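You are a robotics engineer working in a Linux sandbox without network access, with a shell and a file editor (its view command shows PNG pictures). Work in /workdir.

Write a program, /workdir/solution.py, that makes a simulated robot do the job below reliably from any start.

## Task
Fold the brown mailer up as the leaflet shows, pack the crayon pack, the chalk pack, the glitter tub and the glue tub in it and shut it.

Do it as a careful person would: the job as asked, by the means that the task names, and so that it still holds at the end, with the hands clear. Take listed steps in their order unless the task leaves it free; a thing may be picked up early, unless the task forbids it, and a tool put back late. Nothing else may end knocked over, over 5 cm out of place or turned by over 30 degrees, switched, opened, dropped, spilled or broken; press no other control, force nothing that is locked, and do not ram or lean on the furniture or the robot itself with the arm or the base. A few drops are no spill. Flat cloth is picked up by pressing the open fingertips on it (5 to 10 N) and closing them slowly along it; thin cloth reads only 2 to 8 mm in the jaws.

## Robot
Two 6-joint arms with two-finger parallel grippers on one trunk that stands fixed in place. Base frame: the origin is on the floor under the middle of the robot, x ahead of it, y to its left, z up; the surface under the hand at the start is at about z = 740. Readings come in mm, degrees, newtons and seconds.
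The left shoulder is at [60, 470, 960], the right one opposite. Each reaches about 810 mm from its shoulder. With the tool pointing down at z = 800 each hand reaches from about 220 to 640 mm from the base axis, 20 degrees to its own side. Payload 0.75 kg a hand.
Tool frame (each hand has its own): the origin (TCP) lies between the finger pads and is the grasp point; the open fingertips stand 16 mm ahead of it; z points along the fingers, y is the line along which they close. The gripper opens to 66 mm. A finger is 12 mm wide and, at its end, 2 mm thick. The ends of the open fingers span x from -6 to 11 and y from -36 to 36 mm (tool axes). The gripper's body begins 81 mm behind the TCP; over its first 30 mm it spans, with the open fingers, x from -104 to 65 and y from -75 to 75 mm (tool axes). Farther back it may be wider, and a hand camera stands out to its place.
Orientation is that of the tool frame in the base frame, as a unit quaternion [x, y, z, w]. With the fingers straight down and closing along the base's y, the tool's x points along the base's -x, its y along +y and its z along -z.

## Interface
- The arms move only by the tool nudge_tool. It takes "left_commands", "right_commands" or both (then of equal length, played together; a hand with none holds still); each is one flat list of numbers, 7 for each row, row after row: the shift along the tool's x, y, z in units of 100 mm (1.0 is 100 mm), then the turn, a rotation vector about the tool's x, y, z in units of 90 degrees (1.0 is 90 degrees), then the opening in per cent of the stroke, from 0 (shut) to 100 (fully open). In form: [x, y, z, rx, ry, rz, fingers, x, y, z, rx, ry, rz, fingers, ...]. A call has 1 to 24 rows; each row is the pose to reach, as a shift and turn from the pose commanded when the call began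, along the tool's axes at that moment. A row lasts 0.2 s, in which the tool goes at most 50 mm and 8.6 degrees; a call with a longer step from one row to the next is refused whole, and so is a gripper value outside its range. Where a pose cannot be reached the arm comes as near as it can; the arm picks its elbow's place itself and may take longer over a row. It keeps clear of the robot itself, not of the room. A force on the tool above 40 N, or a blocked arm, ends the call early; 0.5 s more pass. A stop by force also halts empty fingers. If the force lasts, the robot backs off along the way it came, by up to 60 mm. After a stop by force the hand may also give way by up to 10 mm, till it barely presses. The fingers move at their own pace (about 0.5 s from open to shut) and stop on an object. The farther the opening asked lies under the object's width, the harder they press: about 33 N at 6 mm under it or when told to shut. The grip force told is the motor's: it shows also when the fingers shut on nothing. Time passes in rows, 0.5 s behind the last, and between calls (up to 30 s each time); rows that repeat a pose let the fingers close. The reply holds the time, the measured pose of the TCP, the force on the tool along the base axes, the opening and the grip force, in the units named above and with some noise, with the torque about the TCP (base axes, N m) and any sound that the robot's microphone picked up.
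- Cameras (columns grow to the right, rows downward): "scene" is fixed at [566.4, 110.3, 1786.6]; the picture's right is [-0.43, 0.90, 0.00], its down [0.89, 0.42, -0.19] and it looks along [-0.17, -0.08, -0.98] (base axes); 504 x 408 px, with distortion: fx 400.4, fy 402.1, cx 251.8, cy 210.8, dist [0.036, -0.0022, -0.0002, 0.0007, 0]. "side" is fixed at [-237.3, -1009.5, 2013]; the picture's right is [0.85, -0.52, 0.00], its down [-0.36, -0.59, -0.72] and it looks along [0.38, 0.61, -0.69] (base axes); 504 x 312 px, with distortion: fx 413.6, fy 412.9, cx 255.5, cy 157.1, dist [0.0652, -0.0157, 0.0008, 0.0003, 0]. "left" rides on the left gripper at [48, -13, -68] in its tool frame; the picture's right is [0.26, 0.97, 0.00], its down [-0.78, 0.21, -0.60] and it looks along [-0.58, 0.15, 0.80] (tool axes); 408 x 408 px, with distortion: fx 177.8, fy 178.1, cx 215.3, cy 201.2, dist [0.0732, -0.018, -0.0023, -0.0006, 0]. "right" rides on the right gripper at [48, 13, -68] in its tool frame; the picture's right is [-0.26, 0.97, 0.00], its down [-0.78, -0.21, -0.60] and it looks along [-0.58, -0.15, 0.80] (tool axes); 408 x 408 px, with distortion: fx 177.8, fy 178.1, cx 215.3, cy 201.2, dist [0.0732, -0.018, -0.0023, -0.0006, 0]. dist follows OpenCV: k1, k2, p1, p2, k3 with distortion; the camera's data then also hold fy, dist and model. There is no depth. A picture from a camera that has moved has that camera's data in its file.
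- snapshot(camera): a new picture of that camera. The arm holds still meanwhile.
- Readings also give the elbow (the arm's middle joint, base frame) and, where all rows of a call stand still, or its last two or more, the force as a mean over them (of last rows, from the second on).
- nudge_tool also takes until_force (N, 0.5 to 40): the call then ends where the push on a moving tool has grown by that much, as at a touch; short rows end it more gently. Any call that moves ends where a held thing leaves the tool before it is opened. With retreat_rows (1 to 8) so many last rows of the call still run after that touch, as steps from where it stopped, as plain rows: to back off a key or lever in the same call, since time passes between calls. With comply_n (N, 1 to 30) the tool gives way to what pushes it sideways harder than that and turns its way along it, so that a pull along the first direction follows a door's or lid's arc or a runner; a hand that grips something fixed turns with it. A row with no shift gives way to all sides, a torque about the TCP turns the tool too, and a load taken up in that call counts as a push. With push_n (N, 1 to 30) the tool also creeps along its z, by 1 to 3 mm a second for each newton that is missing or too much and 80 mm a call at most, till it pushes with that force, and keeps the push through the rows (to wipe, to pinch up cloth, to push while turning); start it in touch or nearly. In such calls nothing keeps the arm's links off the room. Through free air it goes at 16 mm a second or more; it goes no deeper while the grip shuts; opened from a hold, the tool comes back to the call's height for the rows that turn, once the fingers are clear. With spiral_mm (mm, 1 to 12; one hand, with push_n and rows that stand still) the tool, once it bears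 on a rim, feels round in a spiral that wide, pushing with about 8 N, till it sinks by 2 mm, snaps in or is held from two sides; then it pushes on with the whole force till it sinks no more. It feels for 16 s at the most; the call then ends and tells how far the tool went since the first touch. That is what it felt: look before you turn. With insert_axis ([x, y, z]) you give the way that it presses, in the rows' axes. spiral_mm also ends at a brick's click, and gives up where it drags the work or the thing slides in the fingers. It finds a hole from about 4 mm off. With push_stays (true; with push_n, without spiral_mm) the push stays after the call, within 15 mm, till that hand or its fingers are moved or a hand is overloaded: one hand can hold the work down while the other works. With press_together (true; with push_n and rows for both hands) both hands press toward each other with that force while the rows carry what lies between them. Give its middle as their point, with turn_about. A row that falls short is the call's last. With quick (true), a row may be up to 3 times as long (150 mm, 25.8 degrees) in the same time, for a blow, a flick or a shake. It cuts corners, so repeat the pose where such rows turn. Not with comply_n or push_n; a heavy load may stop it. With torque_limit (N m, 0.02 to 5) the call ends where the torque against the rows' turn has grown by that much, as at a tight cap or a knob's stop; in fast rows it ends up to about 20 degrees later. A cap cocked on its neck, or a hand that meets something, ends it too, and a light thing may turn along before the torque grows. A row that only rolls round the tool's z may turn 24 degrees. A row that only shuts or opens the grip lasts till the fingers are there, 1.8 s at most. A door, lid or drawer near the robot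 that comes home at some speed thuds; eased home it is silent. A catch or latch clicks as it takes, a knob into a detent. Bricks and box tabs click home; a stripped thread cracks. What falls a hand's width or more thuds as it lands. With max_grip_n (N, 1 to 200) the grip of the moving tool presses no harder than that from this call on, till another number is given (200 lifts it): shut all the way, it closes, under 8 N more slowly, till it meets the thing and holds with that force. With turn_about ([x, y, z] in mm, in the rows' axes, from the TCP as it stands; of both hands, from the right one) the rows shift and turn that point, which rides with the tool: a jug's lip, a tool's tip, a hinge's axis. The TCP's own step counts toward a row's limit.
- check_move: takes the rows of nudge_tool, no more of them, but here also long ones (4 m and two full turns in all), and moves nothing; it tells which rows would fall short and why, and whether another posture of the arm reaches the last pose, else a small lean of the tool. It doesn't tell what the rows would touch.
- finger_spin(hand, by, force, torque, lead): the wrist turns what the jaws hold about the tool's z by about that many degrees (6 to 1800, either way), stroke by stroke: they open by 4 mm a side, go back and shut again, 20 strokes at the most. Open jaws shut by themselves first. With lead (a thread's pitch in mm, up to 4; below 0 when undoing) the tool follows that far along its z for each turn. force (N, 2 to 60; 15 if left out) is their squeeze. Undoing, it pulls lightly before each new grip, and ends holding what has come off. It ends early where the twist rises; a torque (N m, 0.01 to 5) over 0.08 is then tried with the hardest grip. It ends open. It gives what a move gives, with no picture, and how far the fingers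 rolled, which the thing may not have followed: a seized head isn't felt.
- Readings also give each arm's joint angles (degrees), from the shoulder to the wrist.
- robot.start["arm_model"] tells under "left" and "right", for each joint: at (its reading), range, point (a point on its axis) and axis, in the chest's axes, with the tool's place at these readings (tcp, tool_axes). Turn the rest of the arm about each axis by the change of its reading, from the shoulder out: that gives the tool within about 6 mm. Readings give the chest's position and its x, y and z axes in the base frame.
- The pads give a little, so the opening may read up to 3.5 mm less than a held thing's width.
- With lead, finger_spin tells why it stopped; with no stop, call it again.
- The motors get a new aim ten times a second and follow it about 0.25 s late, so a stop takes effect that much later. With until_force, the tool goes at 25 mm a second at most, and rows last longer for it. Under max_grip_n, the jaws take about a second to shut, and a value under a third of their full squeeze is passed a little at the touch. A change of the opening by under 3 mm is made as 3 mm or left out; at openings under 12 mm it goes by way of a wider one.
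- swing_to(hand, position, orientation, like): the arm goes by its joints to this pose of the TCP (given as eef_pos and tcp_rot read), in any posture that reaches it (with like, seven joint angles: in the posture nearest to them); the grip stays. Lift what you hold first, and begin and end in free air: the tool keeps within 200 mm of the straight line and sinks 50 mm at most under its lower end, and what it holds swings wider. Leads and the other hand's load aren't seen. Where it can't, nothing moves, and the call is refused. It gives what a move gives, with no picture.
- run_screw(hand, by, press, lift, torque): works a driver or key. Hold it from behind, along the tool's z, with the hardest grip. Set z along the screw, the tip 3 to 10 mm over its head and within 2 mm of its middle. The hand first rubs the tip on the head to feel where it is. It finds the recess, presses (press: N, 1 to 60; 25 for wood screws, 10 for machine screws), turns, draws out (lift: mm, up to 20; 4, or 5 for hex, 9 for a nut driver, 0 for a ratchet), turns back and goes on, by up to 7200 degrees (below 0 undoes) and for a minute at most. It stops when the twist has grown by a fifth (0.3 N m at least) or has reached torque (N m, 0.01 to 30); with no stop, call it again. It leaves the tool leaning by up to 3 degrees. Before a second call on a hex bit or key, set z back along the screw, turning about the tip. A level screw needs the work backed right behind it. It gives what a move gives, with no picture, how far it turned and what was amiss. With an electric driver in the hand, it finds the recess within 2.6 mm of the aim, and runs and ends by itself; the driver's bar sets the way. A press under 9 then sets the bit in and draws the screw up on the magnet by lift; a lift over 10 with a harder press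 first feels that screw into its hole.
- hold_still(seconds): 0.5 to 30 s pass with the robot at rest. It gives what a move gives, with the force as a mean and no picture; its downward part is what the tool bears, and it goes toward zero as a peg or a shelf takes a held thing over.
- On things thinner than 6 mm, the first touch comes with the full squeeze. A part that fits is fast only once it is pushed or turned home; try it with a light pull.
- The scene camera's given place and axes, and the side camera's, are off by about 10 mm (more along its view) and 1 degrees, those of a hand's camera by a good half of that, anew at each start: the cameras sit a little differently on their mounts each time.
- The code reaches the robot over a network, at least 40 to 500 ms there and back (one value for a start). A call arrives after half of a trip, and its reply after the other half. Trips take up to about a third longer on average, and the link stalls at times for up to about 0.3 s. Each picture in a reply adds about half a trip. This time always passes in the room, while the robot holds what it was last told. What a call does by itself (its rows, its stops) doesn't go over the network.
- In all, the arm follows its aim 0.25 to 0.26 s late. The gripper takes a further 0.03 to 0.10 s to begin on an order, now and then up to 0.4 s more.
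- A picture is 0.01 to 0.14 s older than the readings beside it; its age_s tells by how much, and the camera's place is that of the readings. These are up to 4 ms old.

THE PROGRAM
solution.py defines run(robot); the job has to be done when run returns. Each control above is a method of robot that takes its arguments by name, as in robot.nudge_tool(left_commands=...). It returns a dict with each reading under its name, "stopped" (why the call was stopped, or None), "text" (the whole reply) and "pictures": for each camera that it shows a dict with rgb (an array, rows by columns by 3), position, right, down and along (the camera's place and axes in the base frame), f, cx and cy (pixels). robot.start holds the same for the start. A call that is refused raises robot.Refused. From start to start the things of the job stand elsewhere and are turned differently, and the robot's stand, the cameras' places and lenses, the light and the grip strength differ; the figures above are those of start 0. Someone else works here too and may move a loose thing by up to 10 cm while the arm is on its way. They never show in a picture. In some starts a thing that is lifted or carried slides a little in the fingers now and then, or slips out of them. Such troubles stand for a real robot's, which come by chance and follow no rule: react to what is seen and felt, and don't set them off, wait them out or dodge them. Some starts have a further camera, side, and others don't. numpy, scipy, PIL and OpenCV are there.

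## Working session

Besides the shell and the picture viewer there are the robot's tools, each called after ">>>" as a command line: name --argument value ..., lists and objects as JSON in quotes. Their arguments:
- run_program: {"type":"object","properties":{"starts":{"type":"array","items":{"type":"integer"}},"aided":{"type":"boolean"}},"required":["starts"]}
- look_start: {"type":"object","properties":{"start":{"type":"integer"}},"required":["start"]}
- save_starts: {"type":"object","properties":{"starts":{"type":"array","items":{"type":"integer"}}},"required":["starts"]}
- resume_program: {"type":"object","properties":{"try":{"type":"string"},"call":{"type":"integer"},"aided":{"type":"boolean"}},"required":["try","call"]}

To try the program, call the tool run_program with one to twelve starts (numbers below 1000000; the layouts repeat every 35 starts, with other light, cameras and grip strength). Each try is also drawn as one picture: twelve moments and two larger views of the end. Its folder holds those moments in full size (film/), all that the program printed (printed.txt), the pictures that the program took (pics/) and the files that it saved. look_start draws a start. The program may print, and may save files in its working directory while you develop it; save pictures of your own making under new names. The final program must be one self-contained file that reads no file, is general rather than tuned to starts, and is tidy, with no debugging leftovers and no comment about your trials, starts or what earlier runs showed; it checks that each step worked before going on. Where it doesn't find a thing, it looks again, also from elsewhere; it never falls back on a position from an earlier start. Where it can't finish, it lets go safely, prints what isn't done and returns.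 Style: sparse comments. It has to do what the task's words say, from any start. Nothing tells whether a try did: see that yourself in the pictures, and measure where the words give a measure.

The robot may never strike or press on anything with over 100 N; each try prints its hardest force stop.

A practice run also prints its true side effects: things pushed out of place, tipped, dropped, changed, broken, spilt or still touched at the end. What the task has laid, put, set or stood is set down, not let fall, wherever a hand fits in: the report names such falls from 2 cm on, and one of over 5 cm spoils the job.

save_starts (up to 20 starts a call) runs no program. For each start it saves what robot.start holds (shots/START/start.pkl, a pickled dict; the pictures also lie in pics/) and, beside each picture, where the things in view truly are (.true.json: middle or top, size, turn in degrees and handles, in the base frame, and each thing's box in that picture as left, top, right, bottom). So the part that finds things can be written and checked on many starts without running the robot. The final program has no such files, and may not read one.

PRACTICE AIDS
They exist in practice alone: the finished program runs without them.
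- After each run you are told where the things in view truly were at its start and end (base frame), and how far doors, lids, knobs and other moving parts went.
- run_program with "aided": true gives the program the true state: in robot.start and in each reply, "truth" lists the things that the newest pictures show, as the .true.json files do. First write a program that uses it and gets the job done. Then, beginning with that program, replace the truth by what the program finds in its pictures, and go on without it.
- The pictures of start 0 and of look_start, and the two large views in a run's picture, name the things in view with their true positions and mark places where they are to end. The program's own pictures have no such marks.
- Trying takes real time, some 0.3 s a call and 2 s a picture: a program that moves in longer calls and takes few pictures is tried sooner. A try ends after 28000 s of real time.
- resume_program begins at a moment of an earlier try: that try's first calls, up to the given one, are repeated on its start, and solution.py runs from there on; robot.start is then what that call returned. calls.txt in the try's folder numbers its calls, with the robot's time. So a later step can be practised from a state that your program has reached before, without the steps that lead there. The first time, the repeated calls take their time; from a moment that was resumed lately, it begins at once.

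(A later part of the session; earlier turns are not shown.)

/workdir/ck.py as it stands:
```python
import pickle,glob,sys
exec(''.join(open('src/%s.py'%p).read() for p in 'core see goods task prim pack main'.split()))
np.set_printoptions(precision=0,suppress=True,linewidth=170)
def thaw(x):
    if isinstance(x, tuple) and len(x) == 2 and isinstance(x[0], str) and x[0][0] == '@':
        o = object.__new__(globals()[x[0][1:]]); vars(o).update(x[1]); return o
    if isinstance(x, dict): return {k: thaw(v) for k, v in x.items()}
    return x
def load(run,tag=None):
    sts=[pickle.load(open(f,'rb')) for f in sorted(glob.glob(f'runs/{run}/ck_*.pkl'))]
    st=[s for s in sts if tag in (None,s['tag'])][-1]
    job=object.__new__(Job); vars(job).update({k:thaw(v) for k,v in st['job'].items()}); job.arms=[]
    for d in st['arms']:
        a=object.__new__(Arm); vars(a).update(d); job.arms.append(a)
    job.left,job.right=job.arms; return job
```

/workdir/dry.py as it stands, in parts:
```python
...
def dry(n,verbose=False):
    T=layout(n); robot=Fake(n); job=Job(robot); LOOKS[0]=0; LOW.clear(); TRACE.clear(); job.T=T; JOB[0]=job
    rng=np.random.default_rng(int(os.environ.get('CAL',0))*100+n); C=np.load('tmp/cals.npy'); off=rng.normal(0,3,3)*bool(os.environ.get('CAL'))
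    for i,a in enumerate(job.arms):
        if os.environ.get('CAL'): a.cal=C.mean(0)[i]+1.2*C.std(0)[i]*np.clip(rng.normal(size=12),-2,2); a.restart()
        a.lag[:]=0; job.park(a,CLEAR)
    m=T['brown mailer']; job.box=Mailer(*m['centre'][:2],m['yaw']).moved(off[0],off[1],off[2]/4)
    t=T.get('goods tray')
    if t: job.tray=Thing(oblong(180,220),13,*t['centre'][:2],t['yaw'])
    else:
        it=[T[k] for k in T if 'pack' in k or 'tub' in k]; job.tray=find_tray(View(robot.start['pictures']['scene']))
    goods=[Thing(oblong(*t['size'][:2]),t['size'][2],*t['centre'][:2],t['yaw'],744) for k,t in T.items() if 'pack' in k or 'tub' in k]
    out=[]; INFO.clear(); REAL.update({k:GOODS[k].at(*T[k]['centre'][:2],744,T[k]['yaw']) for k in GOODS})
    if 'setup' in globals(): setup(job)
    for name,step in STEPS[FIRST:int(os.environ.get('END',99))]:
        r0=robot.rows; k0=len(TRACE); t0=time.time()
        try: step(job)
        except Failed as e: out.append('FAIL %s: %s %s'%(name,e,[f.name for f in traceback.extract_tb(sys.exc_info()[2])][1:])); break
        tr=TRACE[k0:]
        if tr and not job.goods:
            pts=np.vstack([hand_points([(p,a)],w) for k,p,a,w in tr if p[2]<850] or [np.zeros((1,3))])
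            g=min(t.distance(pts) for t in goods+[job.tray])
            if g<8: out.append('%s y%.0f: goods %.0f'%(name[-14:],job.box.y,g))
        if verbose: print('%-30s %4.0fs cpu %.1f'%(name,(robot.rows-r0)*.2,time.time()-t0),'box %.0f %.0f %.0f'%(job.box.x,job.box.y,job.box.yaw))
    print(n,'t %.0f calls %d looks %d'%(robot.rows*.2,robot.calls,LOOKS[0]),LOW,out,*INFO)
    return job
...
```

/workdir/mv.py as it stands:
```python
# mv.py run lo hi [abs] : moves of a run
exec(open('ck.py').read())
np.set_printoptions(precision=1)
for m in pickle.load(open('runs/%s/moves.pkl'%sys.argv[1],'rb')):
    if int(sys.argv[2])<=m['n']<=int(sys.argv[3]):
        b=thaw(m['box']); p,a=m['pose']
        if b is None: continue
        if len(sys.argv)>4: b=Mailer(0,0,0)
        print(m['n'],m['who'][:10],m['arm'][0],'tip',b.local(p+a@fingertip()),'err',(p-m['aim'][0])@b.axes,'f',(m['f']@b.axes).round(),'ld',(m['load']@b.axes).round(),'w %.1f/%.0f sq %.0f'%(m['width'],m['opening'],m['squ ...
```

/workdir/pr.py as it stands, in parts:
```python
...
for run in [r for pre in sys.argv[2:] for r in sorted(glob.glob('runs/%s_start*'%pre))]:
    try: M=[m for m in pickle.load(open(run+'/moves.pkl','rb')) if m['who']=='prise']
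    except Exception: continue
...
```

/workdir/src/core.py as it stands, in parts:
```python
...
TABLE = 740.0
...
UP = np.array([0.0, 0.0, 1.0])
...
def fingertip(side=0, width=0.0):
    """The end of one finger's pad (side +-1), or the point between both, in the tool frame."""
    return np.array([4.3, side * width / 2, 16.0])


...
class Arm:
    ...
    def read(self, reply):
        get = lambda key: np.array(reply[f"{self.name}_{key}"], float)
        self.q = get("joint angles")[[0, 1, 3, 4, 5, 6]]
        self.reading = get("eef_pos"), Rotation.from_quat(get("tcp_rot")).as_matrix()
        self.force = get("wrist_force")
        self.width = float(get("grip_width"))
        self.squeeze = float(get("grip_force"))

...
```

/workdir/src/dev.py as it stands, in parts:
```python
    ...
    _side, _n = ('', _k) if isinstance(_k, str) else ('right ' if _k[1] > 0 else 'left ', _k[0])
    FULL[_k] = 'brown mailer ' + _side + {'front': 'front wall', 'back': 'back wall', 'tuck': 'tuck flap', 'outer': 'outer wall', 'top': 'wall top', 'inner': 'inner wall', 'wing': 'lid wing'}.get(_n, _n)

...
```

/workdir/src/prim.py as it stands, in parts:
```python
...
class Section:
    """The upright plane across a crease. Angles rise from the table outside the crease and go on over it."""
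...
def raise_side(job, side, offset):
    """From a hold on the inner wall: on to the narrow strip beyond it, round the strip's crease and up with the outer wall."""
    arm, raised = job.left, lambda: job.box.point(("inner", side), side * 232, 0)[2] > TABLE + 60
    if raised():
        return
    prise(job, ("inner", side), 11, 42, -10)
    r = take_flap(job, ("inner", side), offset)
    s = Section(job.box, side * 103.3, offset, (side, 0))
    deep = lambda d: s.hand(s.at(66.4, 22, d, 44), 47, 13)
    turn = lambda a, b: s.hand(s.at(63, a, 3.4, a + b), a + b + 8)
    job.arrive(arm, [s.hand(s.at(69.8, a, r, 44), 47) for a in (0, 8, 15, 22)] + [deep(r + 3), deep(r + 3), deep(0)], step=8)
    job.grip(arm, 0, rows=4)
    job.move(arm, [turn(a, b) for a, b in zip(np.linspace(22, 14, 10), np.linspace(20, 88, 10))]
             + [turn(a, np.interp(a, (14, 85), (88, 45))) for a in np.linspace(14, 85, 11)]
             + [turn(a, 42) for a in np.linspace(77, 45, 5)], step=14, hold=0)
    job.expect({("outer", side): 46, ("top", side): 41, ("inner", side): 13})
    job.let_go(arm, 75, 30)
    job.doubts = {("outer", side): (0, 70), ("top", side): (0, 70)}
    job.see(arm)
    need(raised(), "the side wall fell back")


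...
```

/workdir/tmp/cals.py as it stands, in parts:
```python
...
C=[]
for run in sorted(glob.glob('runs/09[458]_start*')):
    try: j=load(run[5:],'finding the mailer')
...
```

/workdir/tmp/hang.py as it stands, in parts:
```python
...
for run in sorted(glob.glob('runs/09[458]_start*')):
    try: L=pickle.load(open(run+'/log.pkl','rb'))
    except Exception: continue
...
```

```bash
cd /workdir && sed -n '/CKPT the left back ear/,$p' runs/100_start56/log.txt | cut -c1-150 | head -24; echo; sed -n '/CKPT the left back ear/,/CKPT rolling the left/p' runs/098_start56/log.txt | cut -c1-150;  python3 mv.py 100_start56 372 392 | cut -c1-120; echo;  python3 mv.py 100_start59 0 999 | grep roll_side | tail -12 | cut -c1-120
```

```text
CKPT the left back ear | call 349 t 854 real 1220
352 take_flap (385 205 -89) d 9 0 0.7 z0.2  | 1.00 1.00
367 raise_side (385 205 -88) d 6 -1 -0.2 z1.1 low=34 lwt=9+24 liw=34-21 lfe=94  | 0.99 1.00
CKPT the left outer wall | call 368 t 895 real 1290
371 roll_side (385 205 -88) d 8 1 0.3 z1.9  | 0.99 0.99
  STOP 376 stopped in row 4 (left hand): the held thing left the tool; the commanded pose is now the measured one
  STOP 379 stopped in row 4 (left hand): the held thing left the tool; the commanded pose is now the measured one
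FAILED 389 rolling the left wall : a side wall did not click home ['whole', 'roll_side', 'need']
396 T  (385 206 -88) d 8 -0 0.3 z1.9 low=52 lwt=34+14 liw=73-16 lfe=89-11 lbe=89-11 
397 run (385 206 -88) d 7 1 0.0 z0.0 low=52-4 lwt=34+38 liw=73-16  | 1.00
402 saddle (385 206 -88) d 6 1 -0.2 z0.3 liw=73-24  | 1.00 1.00
407 roll_side (385 206 -88) d 7 1 -0.1 z1.5 rwt=92 lwt=34+26  | 0.99 1.00
FAILED 419 rolling the left wall : a side wall did not click home ['whole', 'roll_side', 'need']
426 T  (385 205 -88) d 7 2 -0.1 z1.5 lwt=34+14 liw=73-16 
427 run (385 205 -88) d 6 1 0.2 z0.0 low=52-4 lwt=34+31 liw=73-16  | 1.00
432 saddle (385 205 -88) d 5 2 -0.0 z-0.3 riw=87+3 liw=73-23  | 0.99 1.00
440 roll_side (384 204 -88) d 7 2 0.1 z1.1  | 1.00 1.00
FAILED 452 rolling the left wall : a side wall did not click home ['whole', 'roll_side', 'need']
459 T  (384 204 -88) d 7 2 0.1 z1.1 lwt=34+14 liw=73-16 
460 run (384 204 -88) d 6 1 0.1 z0.0 low=52-3 lwt=34+14 liw=73-3  | 1.00
465 saddle (384 204 -88) d 6 1 0.0 z1.2 liw=73-18  | 1.00 1.00
473 roll_side (384 204 -88) d 7 1 0.1 z1.2 lwt=34+21  | 1.00 1.00
FAILED 485 rolling the left wall : a side wall did not click home ['whole', 'roll_side', 'need']
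487 T  (383 203 -88) d 8 2 0.1 z1.2 rwt=94-4 lwt=34+14 

CKPT the left back ear | call 396 t 954 real 1632
399 take_flap (387 200 -89) d 9 -6 0.3 z-0.6 rwt=93-3 riw=88  | 0.99 0.99
414 raise_side (387 201 -89) d 7 -1 0.4 z0.3 low=39 lwt=40+5 lfe=94  | 0.98 1.00
CKPT the left outer wall | call 415 t 996 real 1712
418 roll_side (387 201 -89) d 10 -5 0.3 z1.9  | 0.99 0.99
  STOP 422 stopped in row 14 (left hand): the held thing left the tool; the commanded pose is now the measured one
  TXT 427 heard: click, click
CKPT rolling the left wall | call 429 t 1036 real 1797
373 roll_side l tip [-89.6 -30.9  74.8] err [ 1.3 -0.9 -0.4] f [-1.  7. -8.] ld [ 2.  0. -0.] w 63.9/64 sq 0
374 roll_side l tip [-86.7 -30.6  54.9] err [ 4.  -0.6  2.4] f [-3. -5. -1.] ld [ 2. -0. -1.] w 30.7/31 sq 1
382 roll_side l tip [-98.9 -15.7   8.8] err [ 0.1 -1.7 -1.9] f [-1. -1.  1.] ld [1. 0. 0.] w 9.1/0 sq 32
383 roll_side l tip [-98.4 -16.6   8.7] err [ 0.7 -2.5 -2. ] f [-0. -2. -1.] ld [1. 0. 0.] w 11.2/12 sq 5
384 roll_side l tip [-98.8 -18.   21.8] err [ 0.7 -3.8 -3.8] f [-6. -9.  5.] ld [ 0.  0. -6.] w 9.3/0 sq 32
385 roll_side l tip [-98.5 -18.3  21. ] err [ 1.1 -4.1 -4.6] f [-3. -6.  2.] ld [ 0.  0. -6.] w 12.7/12 sq 1
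386 roll_side l tip [-98.7 -16.8  23.7] err [ 0.8 -2.6 -1.8] f [-6. -9.  9.] ld [ 0.  0. -6.] w 9.2/0 sq 34
387 roll_side l tip [-98.6 -17.9  21.7] err [ 1.  -3.7 -3.9] f [-4. -6.  2.] ld [ 0.  0. -6.] w 10.9/12 sq 5
388 roll_side l tip [-98.8 -17.4  23.3] err [ 0.6 -3.3 -2.2] f [-6. -9. 10.] ld [ 0.  0. -6.] w 9.2/0 sq 33
389 roll_side l tip [-88.3 -15.7 103.8] err [ 0.2 -1.6 -1. ] f [-1. -0. -7.] ld [0. 0. 0.] w 36.2/36 sq 0
390 withdraw l tip [-78.4 -15.  171.8] err [ 0.3 -0.9 -2.3] f [ 0.  1. -7.] ld [0. 0. 0.] w 50.2/50 sq 0
391 travel l tip [-397.8 -133.3  252.8] err [ 2.2 -1.8  0.8] f [-4.  7.  1.] ld [0. 0. 0.] w 66.0/66 sq 0
392 lift_off r tip [ 135.  -108.7  116.6] err [ 0.8 -2.6 -3.9] f [-10.   3.  -8.] ld [0. 0. 0.] w 66.0/66 sq 0

268 roll_side l tip [105.6 -31.6  13.8] err [ 6.6 -4.6  3.2] f [ 0.  1. -0.] ld [-1. -0.  0.] w 12.6/12 sq 0
269 roll_side l tip [105.  -27.7  21. ] err [ 5.5 -0.8 -4.5] f [6. 7. 4.] ld [ 0.  0. -6.] w 9.3/0 sq 20
270 roll_side l tip [105.9 -28.   21.1] err [ 6.4 -1.2 -4.4] f [1. 1. 0.] ld [ 0.  0. -6.] w 10.8/12 sq 3
271 roll_side l tip [105.6 -27.9  22.9] err [ 6.2 -1.  -2.6] f [7. 9. 5.] ld [ 0.  0. -6.] w 9.6/0 sq 20
272 roll_side l tip [ 86.5 -25.4 103.9] err [-1.8  1.5 -0.9] f [-0. -2. -7.] ld [0. 0. 0.] w 35.7/36 sq 0
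360 roll_side l tip [-222.2  -30.4   47.2] err [ 1.1 -0.3  0.6] f [ 1. -5.  4.] ld [0. 0. 0.] w 0.0/0 sq 14
364 roll_side l tip [-89.  -31.5  75.6] err [ 1.9 -1.5  0.5] f [-2.  6. -9.] ld [ 2. -0. -0.] w 63.9/64 sq 0
365 roll_side l tip [-85.3 -31.9  54.8] err [ 5.2 -1.9  2.4] f [ 1.  2. -3.] ld [ 2. -0. -1.] w 31.8/31 sq 0
367 roll_side l tip [-95.2 -16.5  14. ] err [ 3.6 -2.5  3.3] f [-0. -2.  9.] ld [ 1. -0.  0.] w 9.3/0 sq 20
368 roll_side l tip [-95.1 -16.5  13.8] err [ 3.7 -2.5  3.2] f [2. 1. 2.] ld [ 1. -0.  0.] w 12.3/12 sq 0
369 roll_side l tip [-96.  -18.6  24.4] err [ 3.4 -4.4 -1.2] f [-5. -8.  6.] ld [ 0.  0. -6.] w 9.9/0 sq 20
370 roll_side l tip [-87.2 -17.1 104.2] err [ 1.1 -3.  -0.5] f [-0.  0. -8.] ld [0. 0. 0.] w 35.7/36 sq 0
```

```bash
cd /workdir && python3 pr.py front 100 | cut -c1-135; python3 pr.py tuck 100 | awk '{printf "%s:%s ", $2,$NF}'; echo; grep -A1 -B1 "STOP 8[0-9]" runs/100_start53/log.txt | cut -c1-200; sed -n '/CKPT packing the chalk/,/CKPT packing the glue/p' runs/100_start63/log.txt | cut -c1-110
```

```text
100 43 75 zi 1.0 dz -2.7 lean -0.1 ri -11.1 ld 30 f 28 | w 63.5 sq 13 dz -2.9 sl -0.3 | w 56.6 sq 10 sl -1.1 zi 2.7 f 30 => 19
100 49 71 zi 2.8 dz -2.5 lean 0.2 ri -10.1 ld 23 f 26 | w 63.2 sq 11 dz -2.8 sl -0.1 | w 57.5 sq 9 sl 1.6 zi 4.2 f 27 => 19
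100 51 59 zi 2.5 dz -2.7 lean -0.3 ri -10.3 ld 22 f 28 | w 63.4 sq 12 dz -2.7 sl 0.1 | w 45.0 sq 0 sl -1.1 zi 3.7 f 22 => 0
100 51 70 zi 2.6 dz -2.6 lean -0.0 ri -10.3 ld 19 f 26 | w 63.2 sq 13 dz -2.5 sl 0.1 | w 43.4 sq 0 sl 2.6 zi 3.8 f 17 => 15
100 53 60 zi 2.1 dz -2.3 lean -0.0 ri -10.3 ld 23 f 31 | w 63.5 sq 12 dz -2.4 sl -0.1 | w 44.2 sq 0 sl -2.6 zi 3.0 f 19 => 0
100 53 73 zi 2.0 dz -2.4 lean 0.1 ri -10.3 ld 22 f 27 | w 62.9 sq 13 dz -2.5 sl 0.1 | w 45.0 sq 0 sl -1.5 zi 3.0 f 20 => 0
100 53 86 zi 2.0 dz -2.3 lean 0.0 ri -8.8 ld 25 f 29 | w 61.8 sq 16 dz -2.5 sl 0.1 | w 51.1 sq 0 sl 2.8 zi 2.7 f 0 => None
100 54 56 zi 2.0 dz -2.5 lean -0.1 ri -10.8 ld 24 f 26 | w 64.4 sq 11 dz -2.4 sl -0.0 | w 57.2 sq 10 sl 0.7 zi 3.3 f 28 => 19
100 56 58 zi 3.9 dz -1.9 lean 0.5 ri -9.9 ld 18 f 28 | w 47.1 sq 3 dz -1.0 sl 15.2 | w 43.5 sq 0 sl -0.7 zi 3.9 f 24 => 0
100 56 71 zi 4.1 dz -2.2 lean 0.2 ri -9.6 ld 20 f 26 | w 47.0 sq 3 dz -1.1 sl 15.8 | w 43.3 sq 0 sl -1.0 zi 3.8 f 26 => 0
100 56 83 zi 2.5 dz -2.3 lean 0.2 ri -10.2 ld 19 f 27 | w 63.0 sq 16 dz -2.5 sl 0.3 | w 46.8 sq 0 sl 2.4 zi 3.8 f 18 => 5
100 56 95 zi 2.5 dz -2.4 lean 0.3 ri -9.7 ld 21 f 27 | w 61.9 sq 15 dz -2.6 sl 0.3 | w 50.0 sq 15 sl 3.6 zi 4.6 f 22 => 19
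100 59 79 zi 3.1 dz -2.4 lean -0.1 ri -9.4 ld 21 f 30 | w 63.0 sq 12 dz -2.4 sl -0.2 | w 45.0 sq 0 sl 3.4 zi 4.2 f 17 => 16
100 61 60 zi 2.7 dz -2.5 lean 0.1 ri -10.1 ld 28 f 26 | w 63.4 sq 12 dz -2.6 sl -0.0 | w 56.2 sq 8 sl -0.2 zi 4.0 f 31 => 18
100 63 71 zi 2.2 dz -2.7 lean -0.3 ri -11.7 ld 22 f 29 | w 65.2 sq 11 dz -2.7 sl 0.0 | w 42.3 sq 0 sl 1.4 zi 3.4 f 15 => 12
100 63 83 zi 2.4 dz -2.6 lean -0.1 ri -10.3 ld 24 f 29 | w 64.4 sq 12 dz -2.7 sl 0.0 | w 51.0 sq 4 sl 4.4 zi 3.8 f 22 => 21
100 64 82 zi 4.2 dz -1.8 lean 0.1 ri -10.2 ld 23 f 29 | w 47.5 sq 3 dz -0.9 sl 15.2 | w 43.6 sq 0 sl -1.2 zi 3.4 f 30 => 0
100 64 93 zi 2.4 dz -2.5 lean -0.1 ri -10.7 ld 22 f 27 | w 64.0 sq 13 dz -2.4 sl 0.0 | w 45.1 sq 0 sl -1.9 zi 3.6 f 20 => 0
100 64 106 zi 2.4 dz -2.2 lean 0.2 ri -9.8 ld 26 f 32 | w 62.8 sq 14 dz -2.6 sl 0.3 | w 49.9 sq 10 sl 4.8 zi 4.3 f 29 => 16
100 67 60 zi 2.2 dz -2.5 lean 0.3 ri -11.1 ld 25 f 31 | w 62.9 sq 13 dz -2.6 sl 0.2 | w 46.5 sq 0 sl -0.2 zi 3.1 f 20 => 14
100 68 78 zi 5.7 dz -2.0 lean 0.4 ri -10.4 ld 17 f 28 | w 45.9 sq 2 dz -1.2 sl 15.7 | w 43.7 sq 0 sl -1.3 zi 5.2 f 23 => 0
100 68 93 zi 4.0 dz -2.5 lean 0.2 ri -8.9 ld 24 f 31 | w 62.0 sq 11 dz -2.7 sl 0.1 | w 50.8 sq 13 sl 5.4 zi 5.4 f 26 => 18
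43:21 49:20 51:19 53:18 54:21 56:12 59:19 61:22 63:18 64:11 67:20 68:21 
80 prise (368 307 -18) d 1 0 -0.1 z-0.6  | 0.99 0.99
  STOP 87 stopped in row 8 (left hand): the force on the tool passed its limit at 40 N (the readings are from after the 
FAILED 88 the front wall : the left hand was stopped ['fold_front', 'prise', 'logged_move', 'move']
CKPT packing the chalk pack | call 472 t 978 real 1521
476 seek (396 205 -90) d -1 4 0.5 z0.0  | 1.00
  find glitt s (455 -270 0) d 2 7 0 0 
  find glue  s (384 -233 0) d 2 6 0 0 
  find glitt r (453 -269 90) d 0 8 0 0 
  find glitt r (452 -268 90) d -1 9 0 0 
  find glitt l (295 -3 330) d 3 1 0 0 
  find glitt l (295 -2 330) d 3 2 0 0 
  STOP 497 stopped in row 6 (left hand): the held thing left the tool; the commanded pose is now the measured 
505 seek (396 205 -90) d -1 4 0.5 z0.0  | 1.00
  find glitt s None [304.0, 35.0, 758.0] 87
  find glitt s (303 38 271) d -1 3 -2 0 87
  find glue  s (384 -233 0) d 2 6 0 0 
  find glitt l (306 36 331) d 2 1 -6 0 87
  find glitt l (305 35 331) d 1 0 -6 0 87
516 transfer (396 205 -90) d -1 3 0.8 z1.2  | 1.00 1.00
  find glitt l (426 159 271) d -1 5 -4 0 87
CKPT packing the glitter tub | call 522 t 1082 real 1631
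526 seek (396 201 -89) d -1 4 0.1 z0.0  | 1.00
  find glue  s (384 -233 0) d 2 6 0 0 
  find glue  r (383 -232 90) d 1 7 0 0 
  find glue  l (292 -4 270) d 3 2 0 0 
551 transfer (396 201 -89) d -0 3 0.2 z1.9 rlw=93+5  | 0.99 1.00
  find glue  l (379 159 271) d -0 4 2 0 
CKPT packing the glue tub | call 557 t 1154 real 1707
```

```bash
cd /workdir && cat > tmp/rs.py <<'E'
exec(open('ck.py').read())
import re
for side in (1,-1):
  print('side',side)
  for run in sorted(glob.glob('runs/09[458]_start*')+glob.glob('runs/100*')):
    try: L=pickle.load(open(run+'/log.pkl','rb')); M=pickle.load(open(run+'/moves.pkl','rb'))
    except Exception: continue
    M=[m for m in M if m['who']=='raise_side' and np.sign(thaw(m['box']).yaw)==side]
    if not M: continue
    g=[m for m in M if m['opening']==0 and m['width']<6 and m['n']>M[0]['n']][0]
    i=M.index(g) if False else [k for k,m in enumerate(M) if m is g][0]
    b=thaw(g['box']); s=Section(b,side*103.3,0,(side,0)); p,a=g['pose']; r=np.linalg.norm(((p+a@fingertip())-s.origin)@np.array([s.out,UP]).T)
    fits=[e for e in L if 'fit' in e and e.get('paired') and 'brown mailer' in e['truth']]
    before=[e for e in fits if e['n']<g['n']]; after=[e for e in fits if e['n']>g['n']]
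    if not after: continue
    du=lambda e:(thaw(e['fit'])(0,0)-np.r_[e['truth']['brown mailer']['centre'][:2],740])@s.out
    w='right' if side>0 else 'left'; T=after[0]['truth']; now=lambda k:T.get('brown mailer %s %s'%(w,k),{}).get('now',-99)
    print(run[5:].replace('_start','/'),'r%.1f du %.0f (%.0f %.0f) z%.0f w%.1f: %.0f %.0f %.0f'%(r,du(before[-1]),du(after[0]),du(after[1]) if len(after)>1 else 0,b.z-TABLE,M[i+1]['width'],now('outer wall'),now('wall top'),now('inner wall')),end=' | ')
  print()
E
python3 tmp/rs.py
```

```text
side 1
094/1 r66.6 du -5 (-5 -4) z-1 w2.4: 38 -99 14 | 094/12 r65.9 du 3 (4 6) z1 w2.3: 39 -99 14 | 094/14 r66.5 du 2 (3 -0) z1 w2.3: 37 37 15 | 094/17 r66.6 du -6 (-5 -5) z0 w2.2: 38 -99 14 | 094/20 r65.9 du 2 (3 4) z1 w2.1: 38 -99 14 | 094/26 r65.2 du -2 (-5 -2) z-0 w2.2: 39 38 14 | 094/3 r66.8 du 3 (2 1) z-1 w2.2: 35 -99 14 | 094/33 r66.5 du -1 (-1 -1) z-0 w2.2: 38 -99 13 | 094/5 r66.8 du 3 (4 4) z2 w2.1: 37 -99 14 | 094/8 r66.4 du 5 (7 7) z-0 w2.1: 38 -99 14 | 095/1 r67.7 du -4 (-2 -4) z-1 w2.4: -99 35 15 | 095/12 r66.3 du 4 (7 5) z1 w2.3: 39 41 13 | 095/33 r66.3 du -2 (-0 -3) z1 w2.2: 39 40 13 | 095/35 r65.7 du -2 (-1 -1) z0 w2.3: -99 40 13 | 095/37 r66.2 du -1 (1 0) z0 w2.4: 38 35 15 | 095/39 r66.7 du -4 (-0 -4) z1 w2.3: 39 37 14 | 095/41 r67.3 du -7 (-6 -6) z1 w2.3: -99 38 15 | 095/42 r65.8 du 1 (3 2) z1 w2.2: -99 43 12 | 095/44 r66.3 du -4 (-3 -4) z-0 w2.3: -99 38 14 | 095/45 r66.4 du 1 (4 4) z0 w2.4: -99 38 14 | 095/46 r65.2 du -0 (2 1) z1 w2.4: -99 39 13 | 095/8 r66.0 du 5 (7 6) z-0 w2.1: -99 38 14 | 098/48 r65.6 du -4 (0 -2) z1 w2.2: 39 38 15 | 098/50 r65.8 du -1 (1 1) z2 w2.3: -99 36 15 | 098/51 r66.4 du -3 (1 -1) z0 w2.2: -99 41 12 | 098/52 r65.0 du -6 (-3 -3) z1 w2.2: 37 39 14 | 098/53 r65.4 du 1 (2 -0) z0 w2.2: -99 40 14 | 098/54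 r66.5 du -4 (-1 -6) z-1 w2.2: -99 43 13 | 098/56 r66.2 du -2 (1 -0) z1 w2.2: -99 41 13 | 098/57 r65.9 du -0 (2 1) z0 w2.0: -99 37 14 | 098/58 r66.7 du -1 (1 -1) z-0 w2.1: -99 38 14 | 098/60 r66.8 du -1 (1 0) z0 w2.2: -99 42 12 | 098/68 r65.8 du -2 (-0 -3) z1 w2.2: 39 41 13 | 100/43 r66.6 du 7 (7 7) z1 w2.3: -99 38 14 | 100/49 r66.5 du -1 (0 -1) z1 w2.2: 38 41 13 | 100/51 r66.1 du -4 (-1 -1) z1 w2.2: -99 41 13 | 100/53 r65.7 du 3 (3 1) z0 w2.2: -99 44 13 | 100/54 r66.9 du -5 (-5 -8) z1 w2.2: -99 40 14 | 100/56 r65.9 du -3 (1 1) z1 w2.2: 38 40 14 | 100/59 r66.8 du -2 (1 -0) z1 w2.4: 39 39 14 | 100/61 r66.1 du -1 (-1 -0) z-0 w2.2: 37 43 13 | 100/63 r66.3 du 3 (5 3) z2 w2.3: 38 37 14 | 100/67 r66.2 du -4 (-1 -1) z1 w2.1: -99 42 13 | 100/68 r66.1 du -2 (1 -3) z1 w2.2: 39 42 13 | 
side -1
094/1 r66.4 du -5 (-2 -2) z-3 w2.4: 36 39 12 | 094/12 r67.0 du 7 (6 7) z1 w1.9: 34 22 21 | 094/14 r65.2 du -10 (3 6) z-0 w2.3: 42 42 13 | 094/17 r66.3 du -13 (-6 -5) z-1 w2.2: -99 -99 -99 | 094/20 r66.2 du 1 (4 3) z-0 w2.1: 38 41 14 | 094/26 r66.5 du -3 (-1 -1) z-1 w2.2: 38 42 13 | 094/3 r66.1 du 0 (-0 3) z1 w2.2: 38 39 14 | 094/33 r66.7 du -1 (0 1) z-0 w2.2: 36 36 15 | 094/5 r66.6 du 3 (5 5) z1 w2.1: 37 35 15 | 094/8 r66.5 du 5 (6 7) z0 w2.1: 37 37 15 | 095/1 r66.1 du -5 (-3 -2) z-2 w2.4: -99 36 15 | 095/12 r66.8 du 7 (6 8) z1 w1.9: -99 25 19 | 095/35 r66.5 du -2 (-2 -1) z-1 w2.3: -99 34 16 | 095/37 r67.4 du -2 (1 -1) z-0 w2.4: -99 36 14 | 095/39 r66.6 du -2 (-0 -0) z-0 w2.3: -99 38 14 | 095/41 r66.4 du -7 (-6 -11) z0 w2.3: -99 34 16 | 095/42 r66.1 du 2 (4 5) z0 w2.2: -99 34 15 | 095/44 r66.3 du -1 (-1 -2) z-0 w2.3: -99 34 16 | 095/45 r67.1 du 1 (4 5) z0 w2.4: -99 39 14 | 095/46 r66.2 du 0 (3 3) z-0 w2.4: -99 40 14 | 095/8 r66.2 du 7 (7 7) z-1 w2.1: -99 28 18 | 098/48 r66.6 du -2 (-1 -0) z-1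 w2.2: -99 41 14 | 098/50 r66.6 du -8 (2 3) z-1 w2.3: 41 43 14 | 098/51 r66.9 du -2 (1 -2) z-0 w1.8: -99 30 16 | 098/52 r66.9 du -2 (-2 0) z-0 w1.9: -99 30 18 | 098/53 r66.0 du 2 (2 6) z-1 w2.1: -99 35 15 | 098/54 r67.0 du -4 (-4 -1) z-0 w2.0: -99 33 16 | 098/56 r66.8 du -6 (-1 -5) z-1 w2.2: 39 40 14 | 098/57 r66.3 du 1 (3 4) z-0 w2.0: -99 39 14 | 098/58 r66.7 du -1 (-0 -0) z-1 w2.1: -99 36 15 | 098/60 r66.7 du -2 (0 2) z0 w2.2: -99 38 15 | 098/68 r67.2 du -2 (2 0) z1 w2.2: -99 37 15 | 100/43 r66.5 du 4 (7 7) z-0 w2.3: -99 41 13 | 100/49 r67.6 du 1 (3 2) z0 w1.9: 34 25 20 | 100/51 r66.4 du -2 (-2 -2) z1 w2.2: -99 34 15 | 100/53 r66.7 du 1 (3 -1) z-1 w2.1: -99 38 15 | 100/54 r66.1 du -4 (-4 -2) z-0 w2.2: -99 37 14 | 100/56 r66.6 du 0 (-1 1) z0 w1.8: 34 9 34 | 100/59 r66.5 du -2 (2 4) z1 w2.4: -99 36 14 | 100/61 r66.3 du -2 (1 2) z-1 w2.2: -99 40 14 | 100/63 r67.1 du 2 (4 1) z-0 w2.3: -99 33 16 | 100/67 r67.0 du -8 (-3 -2) z-1 w2.1: -99 38 14 | 100/68 r66.7 du 1 (1 1) z1 w1.9: -99 29 18 | 
```

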